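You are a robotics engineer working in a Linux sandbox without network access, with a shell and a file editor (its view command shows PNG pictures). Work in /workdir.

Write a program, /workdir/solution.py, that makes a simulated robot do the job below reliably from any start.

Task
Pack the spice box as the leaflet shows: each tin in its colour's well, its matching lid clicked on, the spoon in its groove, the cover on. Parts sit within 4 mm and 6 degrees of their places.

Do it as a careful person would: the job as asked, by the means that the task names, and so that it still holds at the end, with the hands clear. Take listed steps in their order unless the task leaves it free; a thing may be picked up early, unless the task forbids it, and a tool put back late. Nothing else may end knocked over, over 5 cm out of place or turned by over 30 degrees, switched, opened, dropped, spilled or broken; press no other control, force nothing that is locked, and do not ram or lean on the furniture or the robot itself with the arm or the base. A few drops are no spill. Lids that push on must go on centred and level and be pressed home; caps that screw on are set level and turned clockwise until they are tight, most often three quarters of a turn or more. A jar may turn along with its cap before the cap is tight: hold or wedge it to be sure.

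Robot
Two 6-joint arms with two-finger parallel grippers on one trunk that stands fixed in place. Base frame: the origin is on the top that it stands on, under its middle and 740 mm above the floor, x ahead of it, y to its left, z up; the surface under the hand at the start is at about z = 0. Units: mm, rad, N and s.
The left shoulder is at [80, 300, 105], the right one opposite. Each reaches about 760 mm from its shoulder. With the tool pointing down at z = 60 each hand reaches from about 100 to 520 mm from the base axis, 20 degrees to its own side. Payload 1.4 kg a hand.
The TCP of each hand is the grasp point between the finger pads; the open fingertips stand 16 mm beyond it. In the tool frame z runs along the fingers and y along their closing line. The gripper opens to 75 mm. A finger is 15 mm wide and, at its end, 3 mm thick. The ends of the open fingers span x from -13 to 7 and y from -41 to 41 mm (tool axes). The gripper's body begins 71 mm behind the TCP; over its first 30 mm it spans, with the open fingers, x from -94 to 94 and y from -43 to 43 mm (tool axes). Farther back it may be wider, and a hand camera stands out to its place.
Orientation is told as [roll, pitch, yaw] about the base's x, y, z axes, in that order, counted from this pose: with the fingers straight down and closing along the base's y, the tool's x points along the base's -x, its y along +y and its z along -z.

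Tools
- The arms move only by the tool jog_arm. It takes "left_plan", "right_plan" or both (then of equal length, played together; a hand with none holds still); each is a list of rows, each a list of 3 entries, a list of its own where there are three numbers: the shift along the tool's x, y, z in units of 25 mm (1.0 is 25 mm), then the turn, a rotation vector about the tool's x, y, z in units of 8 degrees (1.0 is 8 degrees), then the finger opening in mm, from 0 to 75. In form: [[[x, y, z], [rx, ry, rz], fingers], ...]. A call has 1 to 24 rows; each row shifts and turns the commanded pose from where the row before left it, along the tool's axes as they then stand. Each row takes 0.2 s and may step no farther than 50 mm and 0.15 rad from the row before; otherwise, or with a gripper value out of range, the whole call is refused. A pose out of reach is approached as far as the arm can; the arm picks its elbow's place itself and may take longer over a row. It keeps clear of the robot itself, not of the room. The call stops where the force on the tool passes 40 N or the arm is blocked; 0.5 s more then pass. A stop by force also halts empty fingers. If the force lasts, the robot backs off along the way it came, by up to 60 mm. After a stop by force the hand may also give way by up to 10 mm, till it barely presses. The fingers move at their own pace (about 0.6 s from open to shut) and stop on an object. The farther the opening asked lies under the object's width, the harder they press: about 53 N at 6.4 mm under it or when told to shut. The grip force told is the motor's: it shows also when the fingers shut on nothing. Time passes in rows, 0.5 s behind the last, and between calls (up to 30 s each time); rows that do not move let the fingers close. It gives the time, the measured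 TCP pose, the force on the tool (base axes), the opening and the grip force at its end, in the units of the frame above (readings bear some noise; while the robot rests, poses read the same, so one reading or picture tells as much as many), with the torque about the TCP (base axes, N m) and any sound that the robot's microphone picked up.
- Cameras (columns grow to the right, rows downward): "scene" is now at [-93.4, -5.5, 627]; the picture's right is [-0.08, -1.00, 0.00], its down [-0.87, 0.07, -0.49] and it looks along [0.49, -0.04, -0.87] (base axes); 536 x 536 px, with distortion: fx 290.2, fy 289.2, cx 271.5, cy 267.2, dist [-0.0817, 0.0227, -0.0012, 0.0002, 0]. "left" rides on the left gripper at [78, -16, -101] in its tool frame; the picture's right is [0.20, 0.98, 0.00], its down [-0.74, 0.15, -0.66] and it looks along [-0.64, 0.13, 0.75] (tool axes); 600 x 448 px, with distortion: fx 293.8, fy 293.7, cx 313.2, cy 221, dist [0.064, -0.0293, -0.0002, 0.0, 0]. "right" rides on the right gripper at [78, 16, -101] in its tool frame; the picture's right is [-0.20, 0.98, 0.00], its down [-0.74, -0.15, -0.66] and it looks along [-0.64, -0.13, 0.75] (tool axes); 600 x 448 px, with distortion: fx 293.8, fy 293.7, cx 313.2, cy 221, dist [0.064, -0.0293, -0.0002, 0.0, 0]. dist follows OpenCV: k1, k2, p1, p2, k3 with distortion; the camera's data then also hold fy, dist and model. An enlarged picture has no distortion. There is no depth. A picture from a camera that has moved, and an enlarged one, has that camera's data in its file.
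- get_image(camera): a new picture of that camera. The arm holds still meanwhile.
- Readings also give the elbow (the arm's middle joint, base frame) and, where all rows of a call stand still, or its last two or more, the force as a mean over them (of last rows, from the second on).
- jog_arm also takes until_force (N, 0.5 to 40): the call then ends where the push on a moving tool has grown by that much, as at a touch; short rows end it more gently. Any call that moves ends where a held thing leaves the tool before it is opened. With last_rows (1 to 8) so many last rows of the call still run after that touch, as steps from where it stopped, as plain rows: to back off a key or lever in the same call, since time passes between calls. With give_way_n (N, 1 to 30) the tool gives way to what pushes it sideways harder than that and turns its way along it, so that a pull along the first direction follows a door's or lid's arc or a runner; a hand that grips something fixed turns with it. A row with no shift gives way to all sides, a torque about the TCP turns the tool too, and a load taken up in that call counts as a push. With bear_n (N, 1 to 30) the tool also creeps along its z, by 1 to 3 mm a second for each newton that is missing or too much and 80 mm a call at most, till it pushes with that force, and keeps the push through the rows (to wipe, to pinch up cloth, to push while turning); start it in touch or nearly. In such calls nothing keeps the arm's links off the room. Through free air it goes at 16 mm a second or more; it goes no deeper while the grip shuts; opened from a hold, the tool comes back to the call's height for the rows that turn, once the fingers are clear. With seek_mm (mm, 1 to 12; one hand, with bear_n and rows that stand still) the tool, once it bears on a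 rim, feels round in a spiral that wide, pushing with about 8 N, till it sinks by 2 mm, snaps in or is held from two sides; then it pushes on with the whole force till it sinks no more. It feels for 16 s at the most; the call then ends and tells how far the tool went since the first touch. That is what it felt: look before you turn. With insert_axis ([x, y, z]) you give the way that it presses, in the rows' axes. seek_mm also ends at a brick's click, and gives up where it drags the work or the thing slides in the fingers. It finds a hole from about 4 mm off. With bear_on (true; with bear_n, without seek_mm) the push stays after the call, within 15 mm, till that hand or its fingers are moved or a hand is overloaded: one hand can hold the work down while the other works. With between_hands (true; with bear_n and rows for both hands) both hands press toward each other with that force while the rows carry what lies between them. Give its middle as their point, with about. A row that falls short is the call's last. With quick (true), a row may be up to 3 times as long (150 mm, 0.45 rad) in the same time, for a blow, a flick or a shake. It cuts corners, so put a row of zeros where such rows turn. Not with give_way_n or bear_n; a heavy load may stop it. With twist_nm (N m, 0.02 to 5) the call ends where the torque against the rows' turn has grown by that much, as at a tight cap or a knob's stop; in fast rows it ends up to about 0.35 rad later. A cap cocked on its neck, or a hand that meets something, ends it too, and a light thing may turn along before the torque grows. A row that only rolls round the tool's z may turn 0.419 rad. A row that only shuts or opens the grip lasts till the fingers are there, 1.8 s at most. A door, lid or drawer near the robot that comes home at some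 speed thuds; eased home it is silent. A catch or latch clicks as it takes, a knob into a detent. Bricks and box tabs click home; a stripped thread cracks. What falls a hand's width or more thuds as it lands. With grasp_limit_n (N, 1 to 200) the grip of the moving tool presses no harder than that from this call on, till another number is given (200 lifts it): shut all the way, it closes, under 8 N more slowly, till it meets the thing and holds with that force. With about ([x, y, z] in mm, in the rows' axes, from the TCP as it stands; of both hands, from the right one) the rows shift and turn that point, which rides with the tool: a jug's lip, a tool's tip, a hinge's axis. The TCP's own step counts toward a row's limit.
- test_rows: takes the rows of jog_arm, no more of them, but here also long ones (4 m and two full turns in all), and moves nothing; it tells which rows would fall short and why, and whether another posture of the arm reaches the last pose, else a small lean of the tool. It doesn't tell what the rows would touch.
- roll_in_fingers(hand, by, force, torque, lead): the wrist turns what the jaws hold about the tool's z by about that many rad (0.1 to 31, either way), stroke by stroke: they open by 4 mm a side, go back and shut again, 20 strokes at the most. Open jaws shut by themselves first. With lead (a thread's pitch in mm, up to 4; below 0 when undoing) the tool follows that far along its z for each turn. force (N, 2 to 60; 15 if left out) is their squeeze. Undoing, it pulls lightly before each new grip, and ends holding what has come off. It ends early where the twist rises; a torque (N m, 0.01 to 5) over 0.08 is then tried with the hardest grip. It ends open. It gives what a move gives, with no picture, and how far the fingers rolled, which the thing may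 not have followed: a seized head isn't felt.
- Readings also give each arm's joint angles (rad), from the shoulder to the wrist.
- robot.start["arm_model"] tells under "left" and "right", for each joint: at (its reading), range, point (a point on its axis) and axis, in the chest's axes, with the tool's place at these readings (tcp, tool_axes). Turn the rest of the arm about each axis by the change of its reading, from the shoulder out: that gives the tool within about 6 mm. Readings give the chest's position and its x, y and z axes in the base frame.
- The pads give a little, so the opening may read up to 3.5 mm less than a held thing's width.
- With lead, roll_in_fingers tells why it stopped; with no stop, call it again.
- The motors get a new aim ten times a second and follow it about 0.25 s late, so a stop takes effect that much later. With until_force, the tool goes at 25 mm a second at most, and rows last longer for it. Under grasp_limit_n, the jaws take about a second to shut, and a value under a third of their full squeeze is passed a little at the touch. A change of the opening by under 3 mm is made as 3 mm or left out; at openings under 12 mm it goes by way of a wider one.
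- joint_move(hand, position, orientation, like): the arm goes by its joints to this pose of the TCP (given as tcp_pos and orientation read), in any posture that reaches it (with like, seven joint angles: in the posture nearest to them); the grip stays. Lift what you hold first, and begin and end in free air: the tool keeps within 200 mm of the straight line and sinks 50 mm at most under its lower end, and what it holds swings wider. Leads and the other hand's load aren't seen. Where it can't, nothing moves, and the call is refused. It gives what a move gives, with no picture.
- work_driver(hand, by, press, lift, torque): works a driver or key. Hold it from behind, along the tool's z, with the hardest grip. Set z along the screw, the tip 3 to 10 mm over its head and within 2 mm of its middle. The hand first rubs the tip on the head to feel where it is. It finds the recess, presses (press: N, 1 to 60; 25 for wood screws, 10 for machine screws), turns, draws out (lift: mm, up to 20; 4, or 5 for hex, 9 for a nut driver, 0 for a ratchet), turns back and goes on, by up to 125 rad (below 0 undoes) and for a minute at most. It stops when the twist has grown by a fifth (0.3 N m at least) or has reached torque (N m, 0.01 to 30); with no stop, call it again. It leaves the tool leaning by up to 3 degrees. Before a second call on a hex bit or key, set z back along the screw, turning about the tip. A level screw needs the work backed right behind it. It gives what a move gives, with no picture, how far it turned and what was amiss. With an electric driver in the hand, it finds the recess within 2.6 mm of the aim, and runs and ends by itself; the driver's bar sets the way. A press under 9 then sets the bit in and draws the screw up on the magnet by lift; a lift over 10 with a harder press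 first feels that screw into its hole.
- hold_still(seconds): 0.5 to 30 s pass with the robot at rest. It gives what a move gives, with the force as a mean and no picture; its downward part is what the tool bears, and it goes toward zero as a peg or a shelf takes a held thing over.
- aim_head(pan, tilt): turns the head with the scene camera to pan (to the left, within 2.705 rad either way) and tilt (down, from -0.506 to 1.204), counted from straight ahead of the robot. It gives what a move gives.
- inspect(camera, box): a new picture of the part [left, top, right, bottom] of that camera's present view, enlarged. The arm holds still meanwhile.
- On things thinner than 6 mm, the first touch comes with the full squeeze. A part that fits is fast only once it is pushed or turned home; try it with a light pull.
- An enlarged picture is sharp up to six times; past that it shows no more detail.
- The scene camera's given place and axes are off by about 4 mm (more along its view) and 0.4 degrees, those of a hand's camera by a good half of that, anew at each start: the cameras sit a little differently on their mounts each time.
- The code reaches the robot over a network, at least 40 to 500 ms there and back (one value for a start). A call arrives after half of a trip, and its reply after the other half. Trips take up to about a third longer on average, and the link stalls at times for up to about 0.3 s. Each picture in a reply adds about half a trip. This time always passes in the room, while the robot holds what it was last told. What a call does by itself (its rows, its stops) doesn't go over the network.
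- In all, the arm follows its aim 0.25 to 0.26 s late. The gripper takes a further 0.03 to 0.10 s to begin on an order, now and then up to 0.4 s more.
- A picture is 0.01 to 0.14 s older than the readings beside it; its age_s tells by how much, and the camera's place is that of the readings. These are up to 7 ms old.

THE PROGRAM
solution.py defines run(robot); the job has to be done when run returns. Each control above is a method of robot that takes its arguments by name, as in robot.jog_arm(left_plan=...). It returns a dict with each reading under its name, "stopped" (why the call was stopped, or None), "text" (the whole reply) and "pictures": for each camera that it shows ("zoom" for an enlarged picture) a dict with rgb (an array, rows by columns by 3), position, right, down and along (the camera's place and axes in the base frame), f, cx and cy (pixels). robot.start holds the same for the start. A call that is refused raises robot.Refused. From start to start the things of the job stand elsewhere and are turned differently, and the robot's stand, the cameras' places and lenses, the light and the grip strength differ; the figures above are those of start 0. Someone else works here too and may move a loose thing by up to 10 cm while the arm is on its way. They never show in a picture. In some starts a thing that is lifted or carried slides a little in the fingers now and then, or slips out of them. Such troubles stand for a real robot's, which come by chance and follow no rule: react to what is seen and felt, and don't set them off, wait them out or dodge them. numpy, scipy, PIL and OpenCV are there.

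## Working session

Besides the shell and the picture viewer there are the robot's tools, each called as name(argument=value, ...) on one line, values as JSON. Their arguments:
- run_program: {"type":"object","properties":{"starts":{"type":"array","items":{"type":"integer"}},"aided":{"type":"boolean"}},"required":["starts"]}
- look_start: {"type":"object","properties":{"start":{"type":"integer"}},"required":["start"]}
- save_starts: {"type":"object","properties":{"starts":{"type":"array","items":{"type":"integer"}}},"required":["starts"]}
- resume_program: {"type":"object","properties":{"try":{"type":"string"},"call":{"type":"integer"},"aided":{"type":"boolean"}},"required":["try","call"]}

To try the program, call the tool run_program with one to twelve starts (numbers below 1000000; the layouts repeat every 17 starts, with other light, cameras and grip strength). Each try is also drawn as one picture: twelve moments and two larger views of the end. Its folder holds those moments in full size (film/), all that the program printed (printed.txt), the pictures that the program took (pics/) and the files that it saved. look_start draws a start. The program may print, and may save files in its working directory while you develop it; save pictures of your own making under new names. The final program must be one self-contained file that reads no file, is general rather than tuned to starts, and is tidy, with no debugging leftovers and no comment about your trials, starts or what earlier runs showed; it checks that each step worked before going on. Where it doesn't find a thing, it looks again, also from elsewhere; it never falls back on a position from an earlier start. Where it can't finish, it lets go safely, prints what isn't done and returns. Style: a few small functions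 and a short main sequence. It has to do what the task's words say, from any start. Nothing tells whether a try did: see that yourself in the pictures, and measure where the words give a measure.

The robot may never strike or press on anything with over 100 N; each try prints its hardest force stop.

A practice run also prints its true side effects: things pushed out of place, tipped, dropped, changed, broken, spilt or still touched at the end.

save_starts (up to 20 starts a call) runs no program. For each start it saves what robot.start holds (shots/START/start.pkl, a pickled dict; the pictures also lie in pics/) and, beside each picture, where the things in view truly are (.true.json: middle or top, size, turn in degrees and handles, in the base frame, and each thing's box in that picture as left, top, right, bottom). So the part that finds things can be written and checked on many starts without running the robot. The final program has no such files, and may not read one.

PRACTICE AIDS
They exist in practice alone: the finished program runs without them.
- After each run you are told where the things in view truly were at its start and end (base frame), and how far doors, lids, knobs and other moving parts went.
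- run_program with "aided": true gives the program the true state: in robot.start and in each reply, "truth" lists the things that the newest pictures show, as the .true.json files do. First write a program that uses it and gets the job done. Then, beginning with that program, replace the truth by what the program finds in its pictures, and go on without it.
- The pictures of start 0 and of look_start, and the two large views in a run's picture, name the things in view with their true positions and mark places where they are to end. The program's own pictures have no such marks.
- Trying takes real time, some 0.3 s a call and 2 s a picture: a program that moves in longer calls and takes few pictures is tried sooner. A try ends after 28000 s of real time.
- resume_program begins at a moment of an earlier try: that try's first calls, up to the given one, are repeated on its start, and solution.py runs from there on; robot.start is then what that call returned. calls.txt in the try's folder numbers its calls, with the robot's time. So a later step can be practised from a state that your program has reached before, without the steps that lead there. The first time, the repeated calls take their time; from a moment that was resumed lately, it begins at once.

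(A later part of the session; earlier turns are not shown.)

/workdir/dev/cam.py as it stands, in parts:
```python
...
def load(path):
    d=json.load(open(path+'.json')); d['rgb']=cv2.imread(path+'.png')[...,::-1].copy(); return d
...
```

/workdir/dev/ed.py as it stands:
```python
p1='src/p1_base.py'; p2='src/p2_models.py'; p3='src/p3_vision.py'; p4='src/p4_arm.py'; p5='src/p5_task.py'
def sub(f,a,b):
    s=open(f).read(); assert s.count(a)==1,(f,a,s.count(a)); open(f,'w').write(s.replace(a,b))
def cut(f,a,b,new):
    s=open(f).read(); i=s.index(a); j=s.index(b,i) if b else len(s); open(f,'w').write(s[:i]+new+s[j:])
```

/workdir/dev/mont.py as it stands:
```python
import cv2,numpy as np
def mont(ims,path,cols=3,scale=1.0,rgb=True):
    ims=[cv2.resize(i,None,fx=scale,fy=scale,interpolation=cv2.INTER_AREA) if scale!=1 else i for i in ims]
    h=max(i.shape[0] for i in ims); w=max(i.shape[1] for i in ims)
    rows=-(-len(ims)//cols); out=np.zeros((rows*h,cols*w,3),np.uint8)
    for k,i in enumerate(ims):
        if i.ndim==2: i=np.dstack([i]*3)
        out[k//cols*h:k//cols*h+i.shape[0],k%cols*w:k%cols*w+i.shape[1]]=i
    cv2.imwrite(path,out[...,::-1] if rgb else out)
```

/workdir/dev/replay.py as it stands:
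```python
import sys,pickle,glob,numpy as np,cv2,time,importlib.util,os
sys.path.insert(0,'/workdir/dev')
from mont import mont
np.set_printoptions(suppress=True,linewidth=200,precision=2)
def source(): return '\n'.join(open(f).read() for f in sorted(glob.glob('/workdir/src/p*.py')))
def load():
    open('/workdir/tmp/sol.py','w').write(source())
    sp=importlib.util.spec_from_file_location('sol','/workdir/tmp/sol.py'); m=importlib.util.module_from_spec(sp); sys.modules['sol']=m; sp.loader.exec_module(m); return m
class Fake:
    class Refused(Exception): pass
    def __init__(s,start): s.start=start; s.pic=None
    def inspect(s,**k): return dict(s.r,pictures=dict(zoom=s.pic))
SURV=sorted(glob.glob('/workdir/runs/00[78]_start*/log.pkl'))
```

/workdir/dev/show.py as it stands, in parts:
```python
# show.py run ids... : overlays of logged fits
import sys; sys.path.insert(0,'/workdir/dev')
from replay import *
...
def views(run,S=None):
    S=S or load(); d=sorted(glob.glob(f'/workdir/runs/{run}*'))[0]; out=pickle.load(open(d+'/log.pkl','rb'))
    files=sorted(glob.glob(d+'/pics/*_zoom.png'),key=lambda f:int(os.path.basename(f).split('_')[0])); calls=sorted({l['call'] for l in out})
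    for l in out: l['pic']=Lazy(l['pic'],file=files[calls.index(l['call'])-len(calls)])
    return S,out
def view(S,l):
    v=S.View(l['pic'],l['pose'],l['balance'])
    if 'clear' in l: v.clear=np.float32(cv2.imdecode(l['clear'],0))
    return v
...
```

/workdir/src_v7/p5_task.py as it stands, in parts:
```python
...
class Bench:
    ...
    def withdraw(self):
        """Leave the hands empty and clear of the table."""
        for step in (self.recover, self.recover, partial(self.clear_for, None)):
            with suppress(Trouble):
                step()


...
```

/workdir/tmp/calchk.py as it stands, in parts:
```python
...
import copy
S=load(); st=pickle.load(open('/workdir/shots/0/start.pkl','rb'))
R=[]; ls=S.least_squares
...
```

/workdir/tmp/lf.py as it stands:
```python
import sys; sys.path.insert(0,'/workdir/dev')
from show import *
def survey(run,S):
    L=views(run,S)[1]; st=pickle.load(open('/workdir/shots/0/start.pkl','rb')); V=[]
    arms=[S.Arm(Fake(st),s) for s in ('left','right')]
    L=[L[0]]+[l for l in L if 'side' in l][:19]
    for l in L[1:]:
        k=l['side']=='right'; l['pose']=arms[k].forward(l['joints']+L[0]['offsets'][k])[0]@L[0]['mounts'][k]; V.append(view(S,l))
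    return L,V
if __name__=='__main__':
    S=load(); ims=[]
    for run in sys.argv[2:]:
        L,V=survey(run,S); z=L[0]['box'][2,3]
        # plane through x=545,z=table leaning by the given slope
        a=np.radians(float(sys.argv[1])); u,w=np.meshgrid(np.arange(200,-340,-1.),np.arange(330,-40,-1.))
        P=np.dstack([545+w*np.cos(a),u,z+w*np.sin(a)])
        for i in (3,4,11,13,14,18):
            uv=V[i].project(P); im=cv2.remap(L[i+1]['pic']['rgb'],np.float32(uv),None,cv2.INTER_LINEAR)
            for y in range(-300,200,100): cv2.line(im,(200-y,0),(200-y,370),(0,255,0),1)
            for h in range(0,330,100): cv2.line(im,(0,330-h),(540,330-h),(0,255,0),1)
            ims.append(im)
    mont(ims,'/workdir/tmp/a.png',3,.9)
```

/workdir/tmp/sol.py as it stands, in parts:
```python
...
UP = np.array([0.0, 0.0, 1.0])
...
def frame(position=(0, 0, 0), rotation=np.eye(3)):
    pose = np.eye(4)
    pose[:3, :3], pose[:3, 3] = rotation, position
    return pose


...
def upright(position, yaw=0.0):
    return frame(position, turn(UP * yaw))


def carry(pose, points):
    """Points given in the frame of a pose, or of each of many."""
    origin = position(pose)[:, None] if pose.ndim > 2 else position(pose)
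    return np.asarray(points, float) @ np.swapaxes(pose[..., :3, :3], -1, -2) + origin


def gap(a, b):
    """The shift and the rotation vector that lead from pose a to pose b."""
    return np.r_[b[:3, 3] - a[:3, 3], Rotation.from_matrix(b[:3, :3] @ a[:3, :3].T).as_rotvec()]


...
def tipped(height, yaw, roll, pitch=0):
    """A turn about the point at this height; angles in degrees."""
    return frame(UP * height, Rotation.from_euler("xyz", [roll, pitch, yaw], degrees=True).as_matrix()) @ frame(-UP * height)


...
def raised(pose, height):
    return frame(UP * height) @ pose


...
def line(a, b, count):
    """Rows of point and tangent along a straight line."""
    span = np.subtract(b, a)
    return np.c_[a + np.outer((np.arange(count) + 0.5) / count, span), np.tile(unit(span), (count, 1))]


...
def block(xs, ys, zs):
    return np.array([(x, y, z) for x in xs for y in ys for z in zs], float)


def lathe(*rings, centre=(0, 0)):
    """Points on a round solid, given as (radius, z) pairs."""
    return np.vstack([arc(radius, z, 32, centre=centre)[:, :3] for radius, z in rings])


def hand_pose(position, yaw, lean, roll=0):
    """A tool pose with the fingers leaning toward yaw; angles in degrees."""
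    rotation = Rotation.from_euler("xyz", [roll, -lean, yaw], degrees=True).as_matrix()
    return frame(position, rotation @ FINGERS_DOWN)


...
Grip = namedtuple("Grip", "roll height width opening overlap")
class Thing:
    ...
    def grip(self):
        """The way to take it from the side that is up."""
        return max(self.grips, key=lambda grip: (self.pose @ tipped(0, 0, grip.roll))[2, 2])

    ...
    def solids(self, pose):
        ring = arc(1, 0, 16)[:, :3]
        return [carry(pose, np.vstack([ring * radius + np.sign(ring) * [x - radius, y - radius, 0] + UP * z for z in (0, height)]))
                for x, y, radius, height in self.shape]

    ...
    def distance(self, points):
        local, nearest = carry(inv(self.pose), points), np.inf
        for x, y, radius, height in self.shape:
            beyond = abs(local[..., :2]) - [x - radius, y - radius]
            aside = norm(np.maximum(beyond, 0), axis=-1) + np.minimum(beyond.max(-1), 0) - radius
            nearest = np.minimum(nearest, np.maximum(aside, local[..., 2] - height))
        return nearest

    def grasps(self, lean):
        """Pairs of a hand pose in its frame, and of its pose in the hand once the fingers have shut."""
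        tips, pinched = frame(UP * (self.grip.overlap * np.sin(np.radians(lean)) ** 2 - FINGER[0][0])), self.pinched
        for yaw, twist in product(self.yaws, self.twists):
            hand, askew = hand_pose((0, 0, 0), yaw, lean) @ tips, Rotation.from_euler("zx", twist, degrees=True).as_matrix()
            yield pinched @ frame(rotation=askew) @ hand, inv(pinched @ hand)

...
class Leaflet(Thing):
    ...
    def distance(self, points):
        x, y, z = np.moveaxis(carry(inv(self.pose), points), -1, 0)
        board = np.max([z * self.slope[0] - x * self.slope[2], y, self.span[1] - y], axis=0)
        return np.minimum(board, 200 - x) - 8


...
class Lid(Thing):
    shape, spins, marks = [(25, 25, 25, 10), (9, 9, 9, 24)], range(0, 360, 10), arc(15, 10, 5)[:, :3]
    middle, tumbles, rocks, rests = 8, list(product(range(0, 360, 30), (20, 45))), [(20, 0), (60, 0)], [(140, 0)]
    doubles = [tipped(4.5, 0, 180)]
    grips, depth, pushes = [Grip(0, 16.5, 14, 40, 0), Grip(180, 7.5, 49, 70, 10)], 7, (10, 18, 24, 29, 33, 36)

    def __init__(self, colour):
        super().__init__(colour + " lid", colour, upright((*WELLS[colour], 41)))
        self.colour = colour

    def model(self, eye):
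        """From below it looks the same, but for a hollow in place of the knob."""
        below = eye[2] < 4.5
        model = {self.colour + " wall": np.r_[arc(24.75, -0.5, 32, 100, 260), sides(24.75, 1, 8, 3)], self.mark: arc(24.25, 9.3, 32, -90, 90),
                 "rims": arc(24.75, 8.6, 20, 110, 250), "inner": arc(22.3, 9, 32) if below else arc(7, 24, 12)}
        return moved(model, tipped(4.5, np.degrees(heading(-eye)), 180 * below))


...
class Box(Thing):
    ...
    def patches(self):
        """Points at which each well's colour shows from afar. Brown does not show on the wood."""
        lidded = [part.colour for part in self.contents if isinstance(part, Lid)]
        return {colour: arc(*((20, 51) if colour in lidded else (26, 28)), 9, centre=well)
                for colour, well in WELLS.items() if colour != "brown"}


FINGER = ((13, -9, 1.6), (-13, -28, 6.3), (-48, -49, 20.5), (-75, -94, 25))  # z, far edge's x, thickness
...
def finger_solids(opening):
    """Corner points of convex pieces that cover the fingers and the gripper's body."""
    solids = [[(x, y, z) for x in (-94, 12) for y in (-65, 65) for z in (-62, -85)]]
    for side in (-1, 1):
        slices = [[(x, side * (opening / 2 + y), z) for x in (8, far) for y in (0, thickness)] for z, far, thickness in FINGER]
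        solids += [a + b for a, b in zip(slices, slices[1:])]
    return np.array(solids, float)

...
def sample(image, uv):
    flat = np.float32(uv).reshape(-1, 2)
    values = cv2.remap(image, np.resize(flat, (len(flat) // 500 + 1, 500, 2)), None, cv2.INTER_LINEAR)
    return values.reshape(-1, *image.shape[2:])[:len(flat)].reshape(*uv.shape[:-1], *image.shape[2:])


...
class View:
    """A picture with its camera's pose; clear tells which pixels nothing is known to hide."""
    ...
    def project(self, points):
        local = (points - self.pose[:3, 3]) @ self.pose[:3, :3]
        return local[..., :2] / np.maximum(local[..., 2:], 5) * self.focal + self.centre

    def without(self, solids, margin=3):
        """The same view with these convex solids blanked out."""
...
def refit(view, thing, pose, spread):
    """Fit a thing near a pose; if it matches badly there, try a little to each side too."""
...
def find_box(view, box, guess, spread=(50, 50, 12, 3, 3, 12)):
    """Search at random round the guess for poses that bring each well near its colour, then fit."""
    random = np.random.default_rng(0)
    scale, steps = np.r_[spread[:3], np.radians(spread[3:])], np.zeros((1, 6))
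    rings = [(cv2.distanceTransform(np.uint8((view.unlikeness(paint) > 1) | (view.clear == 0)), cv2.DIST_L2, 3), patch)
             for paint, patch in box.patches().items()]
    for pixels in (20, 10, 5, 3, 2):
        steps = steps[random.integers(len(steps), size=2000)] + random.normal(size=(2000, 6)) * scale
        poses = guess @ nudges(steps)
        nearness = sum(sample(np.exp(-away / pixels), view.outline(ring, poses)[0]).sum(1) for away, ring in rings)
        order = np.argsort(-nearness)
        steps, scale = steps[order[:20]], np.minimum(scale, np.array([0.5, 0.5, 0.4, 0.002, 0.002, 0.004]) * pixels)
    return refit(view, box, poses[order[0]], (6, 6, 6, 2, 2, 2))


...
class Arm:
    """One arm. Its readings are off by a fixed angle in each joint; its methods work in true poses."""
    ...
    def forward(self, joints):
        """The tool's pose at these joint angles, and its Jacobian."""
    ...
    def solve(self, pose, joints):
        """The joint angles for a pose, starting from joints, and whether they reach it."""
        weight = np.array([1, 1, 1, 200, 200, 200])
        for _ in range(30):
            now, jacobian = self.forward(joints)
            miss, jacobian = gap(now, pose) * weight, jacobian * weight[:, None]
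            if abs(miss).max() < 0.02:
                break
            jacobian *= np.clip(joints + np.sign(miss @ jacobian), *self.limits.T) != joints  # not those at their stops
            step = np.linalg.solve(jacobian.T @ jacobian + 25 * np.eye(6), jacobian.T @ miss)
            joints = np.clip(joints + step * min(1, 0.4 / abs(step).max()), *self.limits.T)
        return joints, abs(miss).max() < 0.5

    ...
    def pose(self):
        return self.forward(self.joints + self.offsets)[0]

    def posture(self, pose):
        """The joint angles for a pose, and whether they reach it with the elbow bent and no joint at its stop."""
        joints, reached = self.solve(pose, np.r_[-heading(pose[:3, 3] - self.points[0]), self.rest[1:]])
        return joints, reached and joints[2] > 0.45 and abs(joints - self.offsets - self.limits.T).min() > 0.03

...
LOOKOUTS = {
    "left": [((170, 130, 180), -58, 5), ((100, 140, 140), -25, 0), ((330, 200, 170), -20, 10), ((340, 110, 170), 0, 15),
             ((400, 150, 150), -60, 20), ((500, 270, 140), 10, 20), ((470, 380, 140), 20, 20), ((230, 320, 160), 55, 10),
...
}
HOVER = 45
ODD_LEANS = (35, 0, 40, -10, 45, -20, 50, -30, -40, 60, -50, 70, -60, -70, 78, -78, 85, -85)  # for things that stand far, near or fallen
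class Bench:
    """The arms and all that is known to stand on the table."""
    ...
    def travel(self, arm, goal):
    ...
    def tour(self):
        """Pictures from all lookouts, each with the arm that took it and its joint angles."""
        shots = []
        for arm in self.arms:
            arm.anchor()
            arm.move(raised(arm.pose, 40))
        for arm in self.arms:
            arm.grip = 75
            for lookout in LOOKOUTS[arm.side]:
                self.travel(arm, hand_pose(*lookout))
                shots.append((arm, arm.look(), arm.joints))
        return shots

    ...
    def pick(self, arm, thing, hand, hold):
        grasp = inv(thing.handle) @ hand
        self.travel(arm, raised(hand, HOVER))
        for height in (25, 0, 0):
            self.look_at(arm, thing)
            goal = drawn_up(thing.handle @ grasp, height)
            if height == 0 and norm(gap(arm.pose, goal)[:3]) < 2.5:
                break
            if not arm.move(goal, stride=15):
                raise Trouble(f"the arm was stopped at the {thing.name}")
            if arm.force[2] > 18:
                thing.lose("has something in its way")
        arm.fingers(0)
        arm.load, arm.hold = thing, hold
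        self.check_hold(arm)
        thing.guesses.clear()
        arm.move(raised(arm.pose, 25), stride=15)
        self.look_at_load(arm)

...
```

View /workdir/tmp/a.png

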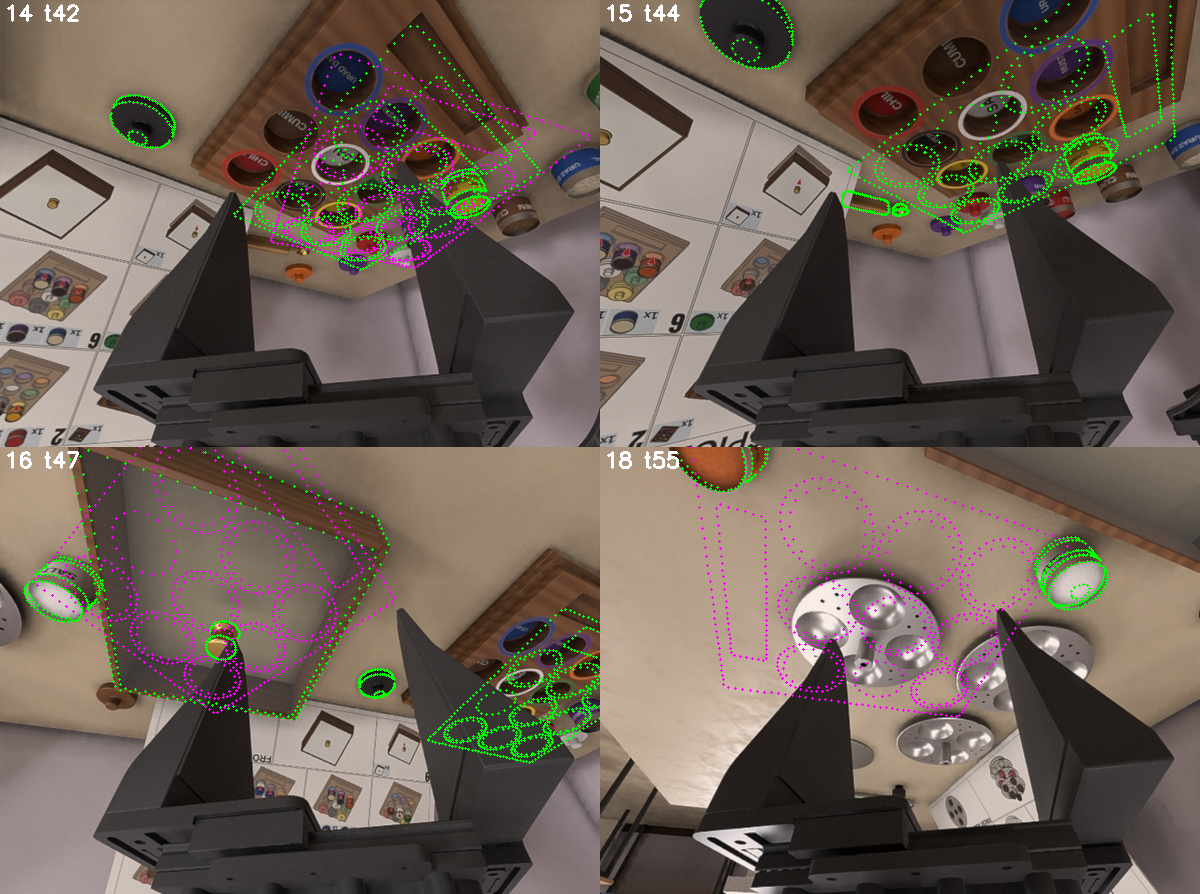

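```bash
cd /workdir && cat > tmp/q.py <<'E'
import sys; sys.path.insert(0,'/workdir/dev')
from show import *
S,L=views('031_start136')
def ortho(i,z,x0,x1,y0,y1,s):
    V=view(S,L[i]); y,x=np.meshgrid(np.arange(y1,y0,-s),np.arange(x1,x0,-s)); im=cv2.remap(L[i]['pic']['rgb'],np.float32(V.project(np.dstack([x,y,0*x+z]))),None,cv2.INTER_LINEAR)
    for X in range(0,900,50): cv2.line(im,(0,int((x1-X)/s)),(2000,int((x1-X)/s)),(0,255,0),1); cv2.putText(im,str(X),(0,int((x1-X)/s)),0,.4,(255,255,255))
    for Y in range(-800,0,50): cv2.line(im,(int((y1-Y)/s),0),(int((y1-Y)/s),2000),(0,255,0),1); cv2.putText(im,str(Y),(int((y1-Y)/s),10),0,.4,(255,255,255))
    return im
ims=[ortho(i,-8,540,720,-470,-290,.45) for i in (125,126,127)]+[ortho(i,-8,300,700,-700,-300,1) for i in (143,144,146)]
mont(ims,'/workdir/tmp/a.png',3,1)
M=pickle.load(open('/workdir/runs/031_start136/moves.pkl','rb'))
for m in M:
    if 530<m[1]<545: print(m[0],m[1],m[2][:3],m[3],m[5],m[6])
E
python tmp/q.py
```

```text
right 532.5 [-0.07  1.82 -0.95] 39.8 [-0.3   1.03  0.59  1.19  0.89 -1.23] [-4.1   1.9  -0.8  -0.02  0.01  0.  ]
right 534.4 [-2.92  0.49 -2.14] 39.8 [-0.31  1.12  0.47  1.23  0.88 -1.25] [-1.7   0.3  -0.9   0.02 -0.01 -0.02]
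right 536.0 [0.32 0.3  3.66] 39.8 [-0.32  1.12  0.56  1.13  0.87 -1.24] [ 0.9  -0.5   5.5  -0.06 -0.03 -0.01]
right 537.5 [-0.75  1.76  3.89] 39.8 [-0.31  1.15  0.5   1.15  0.87 -1.21] [-1.8   0.6   1.3   0.02 -0.06  0.03]
left 540.0 [ 5.7   0.62 -8.74] 40.3 [-0.17 -0.09  1.44  1.51  1.54 -0.07] [ 1.1   0.6  -0.3   0.02  0.01  0.01]
right 541.2 [-24.74   8.24 -45.89] 0.0 [-0.31  1.18  0.44  1.28  0.88 -1.21] [ 2.2  -0.8  -0.3   0.01 -0.03  0.01]
```

View /workdir/tmp/a.png

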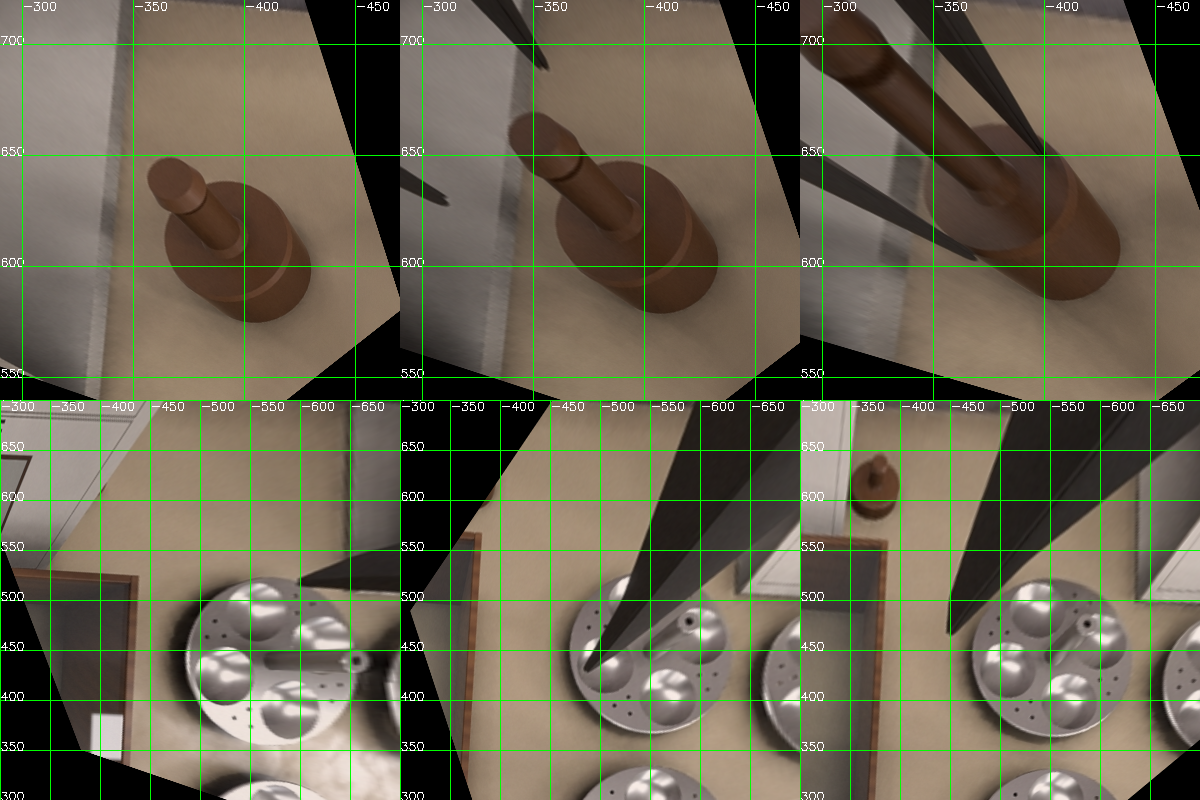

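```bash
cd /workdir
for d in runs/02[14]_* runs/03[01]_*; do grep -m1 -A9 "pick right brown lid" $d/out.txt 2>/dev/null | grep -v test_rows | awk -v d=${d: -3} '/pick right/{sub(/.*lid /,""); printf "%s %s |", d, $0} /move r pick/{match($0,/err \[[^]]*\]/); e=substr($0,RSTART+4,RLENGTH-4); match($0,/[-0-9.]*\] w [0-9.]*/); if(n++>0 && $NF>30) printf " %s F%s", e, substr($0,RSTART,RLENGTH-9)} END{if(NR)print ""}'; done | tr -s ' '
cat > tmp/q.py <<'E'
import sys; sys.path.insert(0,'/workdir/tmp')
from lf import *
S=load(); ims=[]
for run in ['031_start136','031_start138']+[f'030_start{k}' for k in range(122,130)]:
  L,VV=survey(run,S)
  todo=[(VV[16],L[17])]
  if run.endswith('136'): L2=views(run,S)[1]; todo.append((view(S,L2[143]),L2[143]))
  for V,l in todo:
    x0,x1,y0,y1,s,z=200,700,-750,-300,1.5,L[0]['box'][2,3]
    y,x=np.meshgrid(np.arange(y1,y0,-s),np.arange(x1,x0,-s)); im=cv2.remap(l['pic']['rgb'],np.float32(V.project(np.dstack([x,y,0*x+z]))),None,cv2.INTER_LINEAR)
    for X in range(0,900,100): cv2.line(im,(0,int((x1-X)/s)),(2000,int((x1-X)/s)),(0,255,0),1); cv2.putText(im,str(X),(0,int((x1-X)/s)),0,.4,(255,255,255))
    for Y in range(-800,0,100): cv2.line(im,(int((y1-Y)/s),0),(int((y1-Y)/s),2000),(0,255,0),1); cv2.putText(im,str(Y),(int((y1-Y)/s),10),0,.4,(255,255,255))
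    cv2.putText(im,run[-3:],(40,320),0,.7,(255,255,0),2); ims.append(im)
mont(ims,'/workdir/tmp/a.png',4,1)
E
python tmp/q.py
```

```text
101 [ 604.5 -420.8 16.9] yaw 0 lean 29 roll -1 | [1.7 0.7 1.3] F0.7 [ 2.8 -0.5 3.8] F0.3
102 [ 587.2 -414.4 14.8] yaw 53 lean 35 roll -1 | [-3.1 0.5 4.1] F5.9 [-3.5 0.4 4.9] F3.2
104 [ 575.7 -416.5 19.8] yaw 50 lean 29 roll -1 | [0.4 2.2 2.4] F2.0 [1.9 0.3 2.1] F1.2
106 [ 526.8 -387.8 16.8] yaw 14 lean 19 roll 2 | [0.2 0.8 0.5] F1.2
107 [ 532.7 -380.9 17.9] yaw -24 lean 19 roll -0 | [1.7 0. 3.9] F0.2 [-0.9 1.5 -2.6] F0.4
108 [ 509.8 -393.8 21.3] yaw -8 lean 19 roll -1 | [1.1 0.7 1.8] F1.0 [ 0.3 -0.2 -0.1] F-0.3
109 [ 538.5 -385.9 21.8] yaw -19 lean 19 roll -0 | [0.9 1.2 3.9] F0.7 [ 0.9 -0.2 3.4] F0.4
110 [ 560.6 -389.2 18.5] yaw 56 lean 23 roll -0 | [-3.4 -1. 1.8] F1.8 [-3.2 0.5 2.2] F-0.7
114 [ 486.9 -407.4 24.5] yaw 14 lean 19 roll 0 | [ 0. -0.5 1.9] F1.4
116 [ 510.2 -398.9 22.6] yaw 12 lean 19 roll 1 | [ 1.2 -1.2 2.8] F0.7 [ 0.6 -1. 1.2] F1.2
117 [ 509. -391.2 21.6] yaw -7 lean 19 roll -1 | [ 1.1 -0.8 1.6] F0.9
118 [ 603.9 -421.1 19.9] yaw 1 lean 29 roll -1 | [ 1.3 -0.3 2.7] F0.2 [ 0.9 -0.4 3.2] F1.5
119 [ 588.1 -413.2 13.8] yaw 52 lean 34 roll -1 | [0. 0.3 4.4] F2.1 [0.9 0.1 3.4] F2.1
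120 [ 541.8 -373.9 21. ] yaw -8 lean 19 roll -1 | [ 2.6 -0.3 1. ] F3.6
121 [ 576.9 -419.5 18.4] yaw 51 lean 34 roll -1 | [ 0.6 -0.9 3.5] F1.0 [-0.1 -0.4 2.7] F-0.6
122 [ 471.3 -392.3 16.5] yaw 11 lean 17 roll 0 | [-0.6 0.5 0.7] F1.9
123 [ 525.9 -388.7 18.6] yaw 13 lean 19 roll 2 | [ 2.5 -0.8 2.1] F0.9 [1.8 0.7 1.9] F-0.3
124 [ 531.8 -382.9 16.8] yaw 25 lean 19 roll 1 | [ 0.8 1.4 -0.9] F-0.2
125 [ 512. -394.3 23.3] yaw -7 lean 19 roll -0 | [-1.3 -0.6 0. ] F-0.4
126 [ 540.3 -387.5 20.4] yaw -29 lean 19 roll -1 | [1.3 0.4 1.8] F0.2
127 [ 567.6 -392.3 16.6] yaw 57 lean 29 roll 0 | [ 1.7 -0.1 2.9] F0.7 [0.7 0.3 2.1] F0.2
128 [ 559. -410.9 19.5] yaw -16 lean 19 roll -1 | [0.9 1.8 1.2] F0.0
129 [ 589.8 -381.3 16.7] yaw 41 lean 29 roll 0 | [ 0. -0.5 3.1] F1.0 [-0.5 0.3 -0.1] F-0.4
136 [ 586.4 -405.9 13.5] yaw 56 lean 41 roll 0 | [0.3 0.3 3.7] F5.5 [-0.8 1.8 3.9] F1.3
138 [ 577.2 -411.5 18.6] yaw 55 lean 36 roll -0 |
```

View /workdir/tmp/a.png

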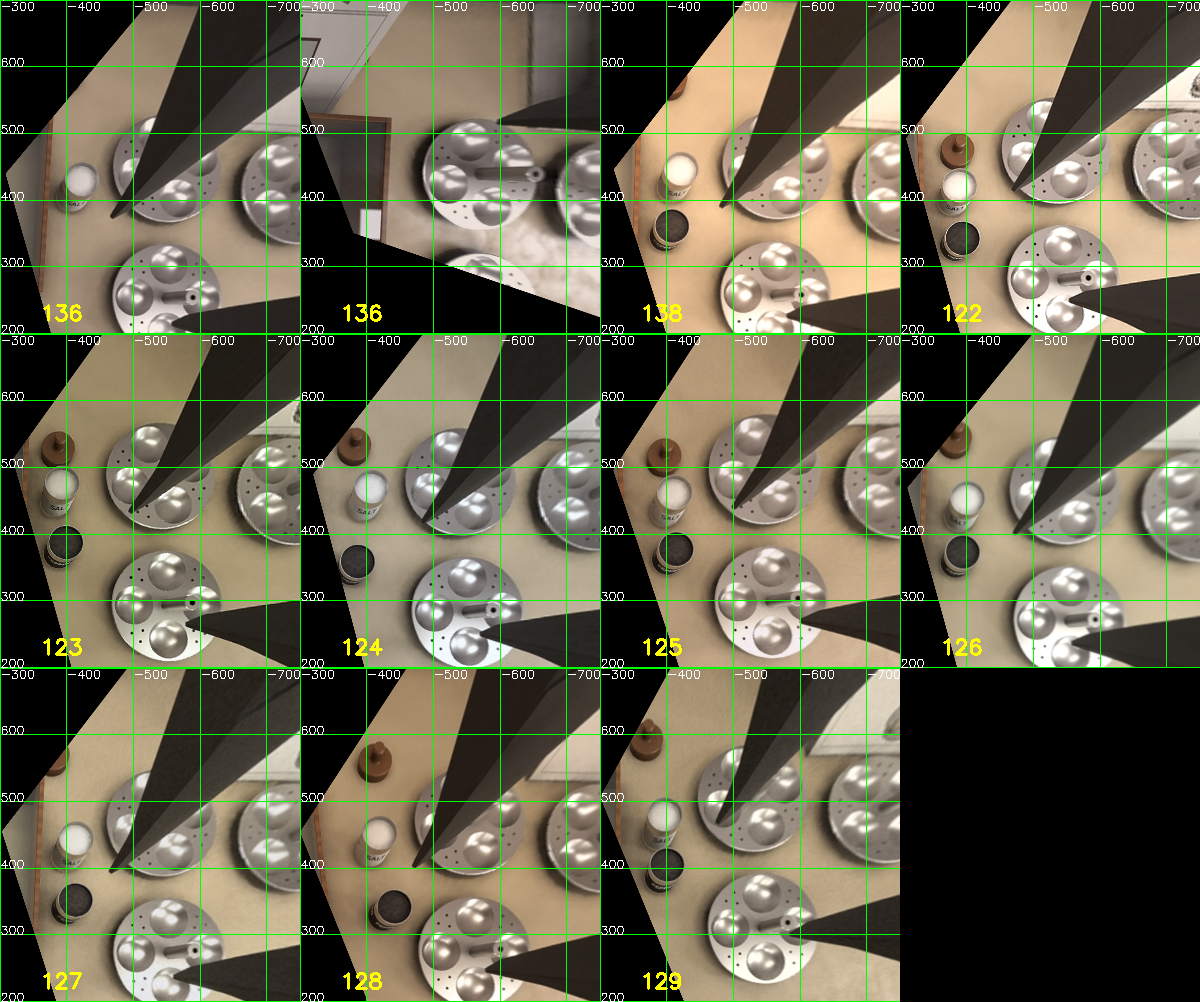

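```bash
cd /workdir && cat > tmp/cov.py <<'E'
import sys; sys.path.insert(0,'/workdir/dev')
from replay import *
S=load(); st=pickle.load(open('/workdir/shots/0/start.pkl','rb')); B=S.Bench(Fake(st))
def cover(LOOK,boxp,covp,leafp):
    B.box.pose,B.cover.pose,B.leaflet.pose=S.upright(boxp),S.upright(covp),S.upright(leafp)
    xs,ys=np.arange(730,20,-8),np.arange(540,-540,-8); P=S.block(xs,ys,[0]); n=np.zeros(len(P))
    l=B.leaflet; board=S.carry(l.pose,np.array([a*l.span+b*l.slope for a in(0,1) for b in(0,300)]+[l.span*a+[160,0,0] for a in (0.02,.98)]))
    for arm in B.arms:
        for lo in LOOK[arm.side]:
            H=S.hand_pose(*lo); v=S.View(dict(f=293.8,cx=313,cy=221,rgb=np.ones((448,600,3))),H@arm.mount,np.ones(3)).without(S.carry(H,S.finger_solids(75)))
            v=v.without([board,B.box.solids(B.box.pose)[0],B.cover.solids(B.cover.pose)[0]],0)
            ring=S.lathe((25,0),(25,10))[::4]; seen=S.sample(v.clear,v.project(P[:,None]+ring)).mean(1)
            n+=(seen>.7)*(np.linalg.norm(P-v.pose[:3,3],axis=1)<420)
            if not arm.posture(H)[1]: print('unreachable',lo)
    im=np.array([(200,0,0),(230,200,0),(0,170,0),(0,110,0)],np.uint8)[np.minimum(n,3).astype(int)]
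    for t in (B.box,B.cover,*B.posts): im[t.distance(P)<22]=90
    im[l.distance(P)<14]=120
    im=cv2.resize(im.reshape(len(xs),len(ys),3),None,fx=4,fy=4,interpolation=0)
    for X in range(100,800,100): cv2.putText(im,str(X),(0,(730-X)//2+4),0,.35,(255,255,255))
    for Y in range(-400,500,200): cv2.putText(im,str(Y),((540-Y)//2-10,10),0,.35,(255,255,255))
    return im
import copy
N=copy.deepcopy(S.LOOKOUTS); exec(sys.argv[1] if len(sys.argv)>1 else '')
mont([cover(L,*c) for L in (S.LOOKOUTS,N) for c in (((390,105,0),(385,-265,0),(540,70,0)),((400,115,0),(400,-215,0),(545,90,0)))],'/workdir/tmp/a.png',2,1)
E
python tmp/cov.py "N['right'][6:7]=[((500,-410,150),5,25),((450,-330,140),-55,20)]"
```

```text
unreachable ((150, -170, 180), 55, 5)
unreachable ((150, -170, 180), 55, 5)
unreachable ((150, -170, 180), 55, 5)
unreachable ((150, -170, 180), 55, 5)
```

View /workdir/tmp/a.png

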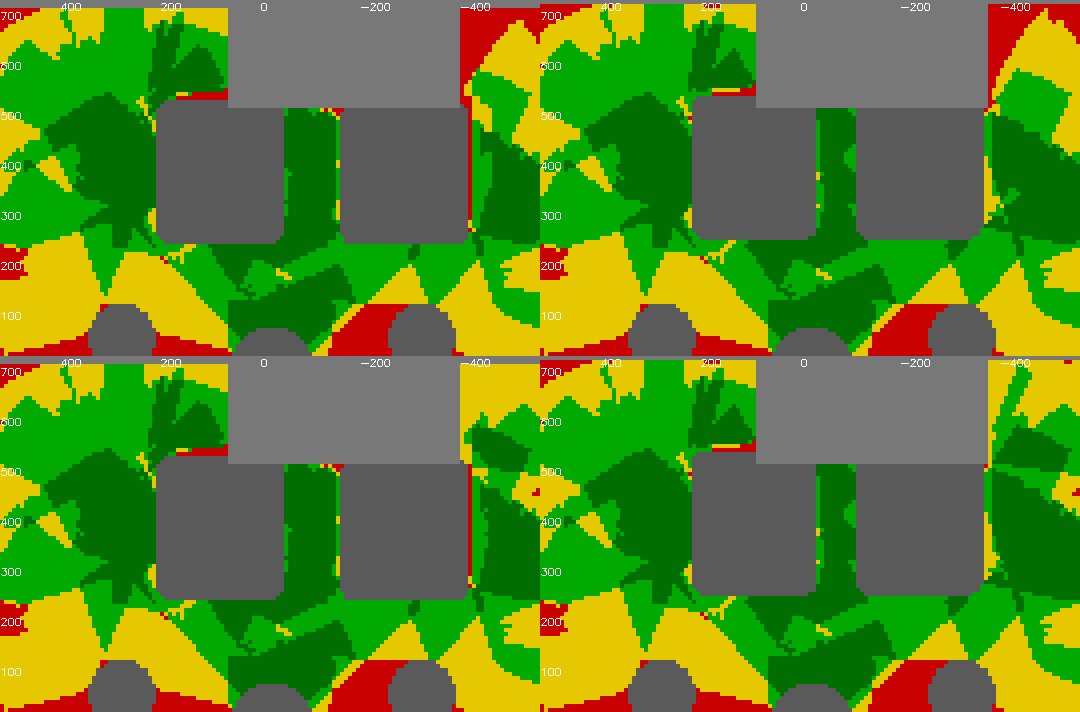

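```bash
cd /workdir && sed -i "s/for L in (S.LOOKOUTS,N) for c/for L in (N,) for c/" tmp/cov.py && python tmp/cov.py "N['right'][6:8]=[((500,-320,140),-55,30),((500,-410,150),5,25),((320,-440,160),0,10),((300,-410,160),-60,10)]; N['left'].insert(0,((190,-40,160),-100,10))" | sort -u
```

```text
unreachable ((150, -170, 180), 55, 5)
```

View /workdir/tmp/a.png

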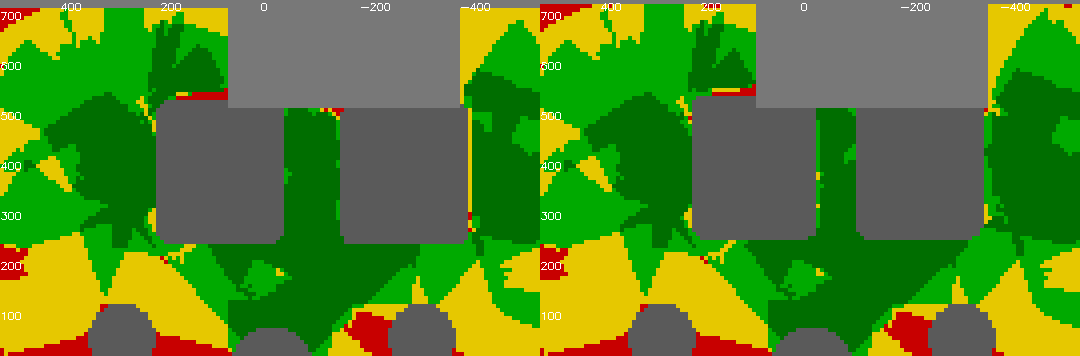

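```bash
cd /workdir && python tmp/cov.py "N['right'][6:8]=[((500,-320,140),-55,30),((500,-410,150),5,25),((320,-440,160),0,10),((300,-410,160),-60,10)]; N['left'].insert(1,((160,-100,160),-110,20))" | sort -u
```

```text
unreachable ((150, -170, 180), 55, 5)
```

View /workdir/tmp/a.png

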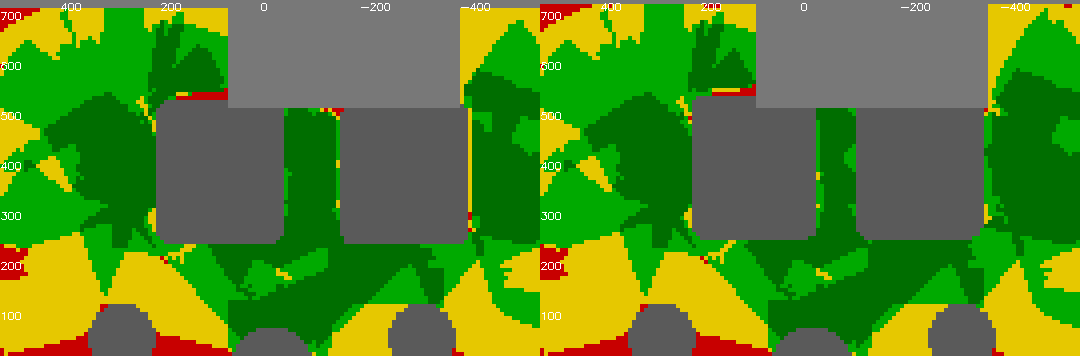

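```bash
cd /workdir && cp -r src src_v8a && cat > tmp/e.py <<'E'
import sys; sys.path.insert(0,'dev')
from ed import *
cut(p5,'    "left": [((170, 130, 180)','HOVER = 45','''    "left": [((170, 130, 180), -58, 5), ((160, -100, 160), -110, 20), ((100, 140, 140), -25, 0), ((330, 200, 170), -20, 10),
             ((340, 110, 170), 0, 15), ((400, 150, 150), -60, 20), ((500, 270, 140), 10, 20), ((470, 380, 140), 20, 20),
             ((230, 320, 160), 55, 10), ((300, 330, 200), 5, 10)],
    "right": [((150, -170, 180), 55, 5), ((150, -140, 160), 10, 10), ((330, -20, 160), 15, 15), ((340, 40, 160), 50, 20),
              ((420, 20, 150), 60, 30), ((300, -200, 180), 30, 10), ((500, -410, 150), 5, 25), ((320, -440, 160), 0, 10),
              ((300, -410, 160), -60, 10), ((210, -310, 140), -55, 10), ((300, -310, 200), 0, 10)],
}
''')
sub(p5,'''                self.travel(arm, hand_pose(*lookout))
                shots.append''','''                with suppress(Trouble):
                    self.travel(arm, hand_pose(*lookout))
                shots.append''')
sub(p4,'jacobian.T @ jacobian + 25 * np.eye(6)','jacobian.T @ jacobian + (25 + 100 * norm(miss)) * np.eye(6)')
sub(p3,'''             for paint, patch in box.patches().items()]
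''','''             for paint, patch in box.patches().items()]
''')
E
python tmp/e.py; cat > tmp/q.py <<'E'
import sys; sys.path.insert(0,'/workdir/dev')
from replay import *
st=pickle.load(open('/workdir/shots/0/start.pkl','rb'))
import replay
base=source()
rng=np.random.default_rng(0); res={}
T=[(rng.uniform(120,700),rng.uniform(-1.4,.6),rng.uniform(10,230),rng.uniform(-80,80),rng.uniform(-30,70)) for _ in range(600)]
for k in (0,50,100,200):
    replay.source=lambda:base.replace('100 * norm(miss)',f'{k} * norm(miss)')
    S=load(); a=S.Arm(Fake(st),'left'); t=time.time(); R=[]
    for r,b,z,y,l in T:
        P=S.upright(a.points[0]*[1,1,0],b)@S.hand_pose((r,0,z),y,l); j,ok=a.posture(P); g=S.gap(a.forward(j)[0],P); R.append((ok,np.linalg.norm(g*[1,1,1,200,200,200]),j[2]))
    R=np.array(R); res[k]=R
    j0=np.array([-0.31,1.15,0.5,1.15,0.87,-1.21]); P=a.forward(j0)[0]; o=[]
    for h in (10,25,40,60):
        j,ok=a.solve(S.raised(P,h),j0); o.append((ok,S.gap(S.raised(P,h),a.forward(j)[0])[:3].round(1),j[2].round(2)))
    print(k,round(time.time()-t,1),R[:,0].sum(),(R[:,0]!=res[0][:,0]).sum(),np.percentile(R[R[:,0]==0,1],[25,50,75,100]),*[f'{int(x)} {y} {z};' for x,y,z in o])
print(a.limits)
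E
python tmp/q.py
```

```text
0 2.7 314.0 0 [ 19.1   53.52 102.01 259.29] 1 [-0. -0. -0.] 0.39; 0 [-2.6 -0.9 -1. ] 0.15; 0 [-10.8  -3.5  -8. ] 0.03; 0 [-16.1  -5.3  -7.2] 0.5;
50 2.7 314.0 0 [ 16.24  43.02  84.2  237.01] 1 [-0. -0. -0.] 0.39; 0 [-1.1 -0.5 -0.4] 0.24; 0 [-2.7 -1.2 -1.1] 0.24; 0 [-4.9 -2.2 -2.3] 0.24;
100 2.8 314.0 0 [ 16.24  43.02  84.2  237.01] 1 [-0. -0. -0.] 0.39; 0 [-1.1 -0.5 -0.4] 0.24; 0 [-2.7 -1.2 -1.1] 0.24; 0 [-4.9 -2.2 -2.3] 0.24;
200 2.9 314.0 0 [ 16.44  43.02  84.2  237.01] 1 [-0. -0. -0.] 0.39; 0 [-1.1 -0.5 -0.4] 0.24; 0 [-2.7 -1.2 -1.1] 0.24; 0 [-4.9 -2.2 -2.3] 0.24;
[[-2.58  3.02]
 [-1.54  2.06]
 [ 0.03  3.05]
 [-1.54  1.54]
 [ 0.03  3.11]
 [-2.06  2.06]]
```

```bash
cd /workdir && cat > tmp/e.py <<'E'
import sys; sys.path.insert(0,'dev')
from ed import *
sub(p3,'''    return refit(view, box, poses[order[0]], (6, 6, 6, 2, 2, 2))
''','''    found = refit(view, box, poses[order[0]], (6, 6, 6, 2, 2, 2))
    view.maps.clear()
    return found
''')
sub(p2,'''        tips, pinched = frame(UP * (self.grip.overlap * np.sin(np.radians(lean)) ** 2 - FINGER[0][0])), self.pinched
        for yaw, twist in product(self.yaws, self.twists):
            hand, askew = hand_pose((0, 0, 0), yaw, lean) @ tips, Rotation.from_euler("zx", twist, degrees=True).as_matrix()
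''','''        slant, pinched = np.sin(np.radians(lean)), self.pinched
        leaning = hand_pose((self.grip.overlap * slant * abs(slant), 0, 0), 0, lean) @ frame(-UP * FINGER[0][0])
        for yaw, twist in product(self.yaws, self.twists):
            hand, askew = tipped(0, yaw, 0) @ leaning, Rotation.from_euler("zx", twist, degrees=True).as_matrix()
''')
sub(p2,'Grip(0, 16.5, 14, 40, 0)','Grip(0, 16, 14, 40, 9)')
sub(p5,'for height in (25, 0, 0):','for height in (25, 0, 0, 0, 0):')
E
python tmp/e.py; grep -n "overlap\|must reach" src/*; cat tmp/cmp2.py; timeout 500 python tmp/mem.py 031_start136 | tail -4
```

```text
src/p2_models.py:35:# there, the opening, and how much farther the fingers must reach when they lie across it.
src/p2_models.py:36:Grip = namedtuple("Grip", "roll height width opening overlap")
src/p2_models.py:113:        leaning = hand_pose((self.grip.overlap * slant * abs(slant), 0, 0), 0, lean) @ frame(-UP * FINGER[0][0])
# dry planning with choose(): number of moves, small rooms
import sys,re; sys.path.insert(0,'/workdir/dev')
from show import *
S=load(); M=S
st=pickle.load(open('/workdir/shots/0/start.pkl','rb'))
class R:
    start=st
    def test_rows(s,**k): return dict(text='')
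def bench(L):
    B=M.Bench(R()); B.box.pose=L['box']; B.table=M.block(range(30,740,4),range(-520,520,4),[B.box.pose[2,3]]); B.clear_for=lambda a:None; B.passable=lambda a,h:True
    B.leaflet.pose=M.upright((548,80,0))
    for a,o,m in zip(B.arms,L['offsets'],L['mounts']): a.offsets,a.mount=o,m
    for t in B.parts: t.pose=L['found'][t.name]
    return B
if __name__=='__main__':
  for d in sorted(glob.glob('/workdir/runs/'+sys.argv[1])):
    B=bench(pickle.load(open(d+'/log.pkl','rb'))[0]); out=[]; n=0; t0=time.time()
    for t in B.parts:
        if t.pose is None: continue
        for k in range(4):
            try: arm,(hand,hold),seq=B.choose(t)
            except S.Trouble: out.append(t.name+' NOPLAN'); break
            n+=1; room=min(o.distance(S.carry(hand,arm.outline(t.grip.opening))).min() for o in B.around(t,t.pose)); direct=seq==B.seat
            if room<8 or k>1 or (not direct and arm is B.left and t.name not in('orange lid','purple lid')): out.append(f"{t.name} {arm.side[0]}{'D' if direct else 'R'}{k} room {room:.0f} lean {S.hand_angles(hand)[1]:.0f}")
            t.pose=next(B.landings(arm,t,hold,[B.box.pose@t.seat] if direct else sum(t.resting(B.free_places(t)),[])))
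            if direct: break
    print(d[-3:],n,f"{time.time()-t0:.0f}s",'; '.join(out),flush=True)
after find_all 342 MB peak 342 now 188 s
before find_all 342 MB peak 342 now 188 s
after find_all 346 MB peak 346 now 201 s
search 346 MB peak 294 now 202 s
```

```bash
cd /workdir; (timeout 560 python tmp/cmp2.py '02[14]_*' > tmp/c1.txt &  timeout 560 python tmp/cmp2.py '030_*' > tmp/c2.txt; timeout 100 python tmp/cmp2.py '031_start13[68]' >> tmp/c2.txt; wait); cut -c1-220 tmp/c1.txt tmp/c2.txt
```

```text
101 26 12s 
102 26 12s 
104 26 11s purple lid lR0 room 7 lean 46
106 26 10s black tin rR0 room 6 lean 19
107 26 9s 
108 27 13s 
109 26 14s blue tin lR0 room 11 lean -8
110 27 11s orange tin rR0 room 6 lean 11; purple lid lR0 room 7 lean 41
114 26 12s white tin rR0 room 7 lean 19
115 25 12s black tin rR0 room 8 lean 19
116 26 11s black tin rR0 room 6 lean 19
117 26 13s 
118 26 10s 
119 26 10s white tin rR0 room 7 lean 20; brown lid rR0 room 7 lean 30
120 27 11s black tin rR0 room 6 lean 20; brown lid rR0 room 8 lean 29
121 26 10s 
122 25 15s black tin rR0 room 6 lean 21
123 26 15s black tin rR0 room 6 lean 19
124 26 11s 
125 27 14s 
126 26 13s blue tin lR0 room 9 lean -9
127 27 13s 
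128 25 15s 
129 26 12s brown lid rR0 room 7 lean 49
136 26 10s brown lid rR0 room 7 lean 30
138 26 10s brown lid rR0 room 8 lean 20
```

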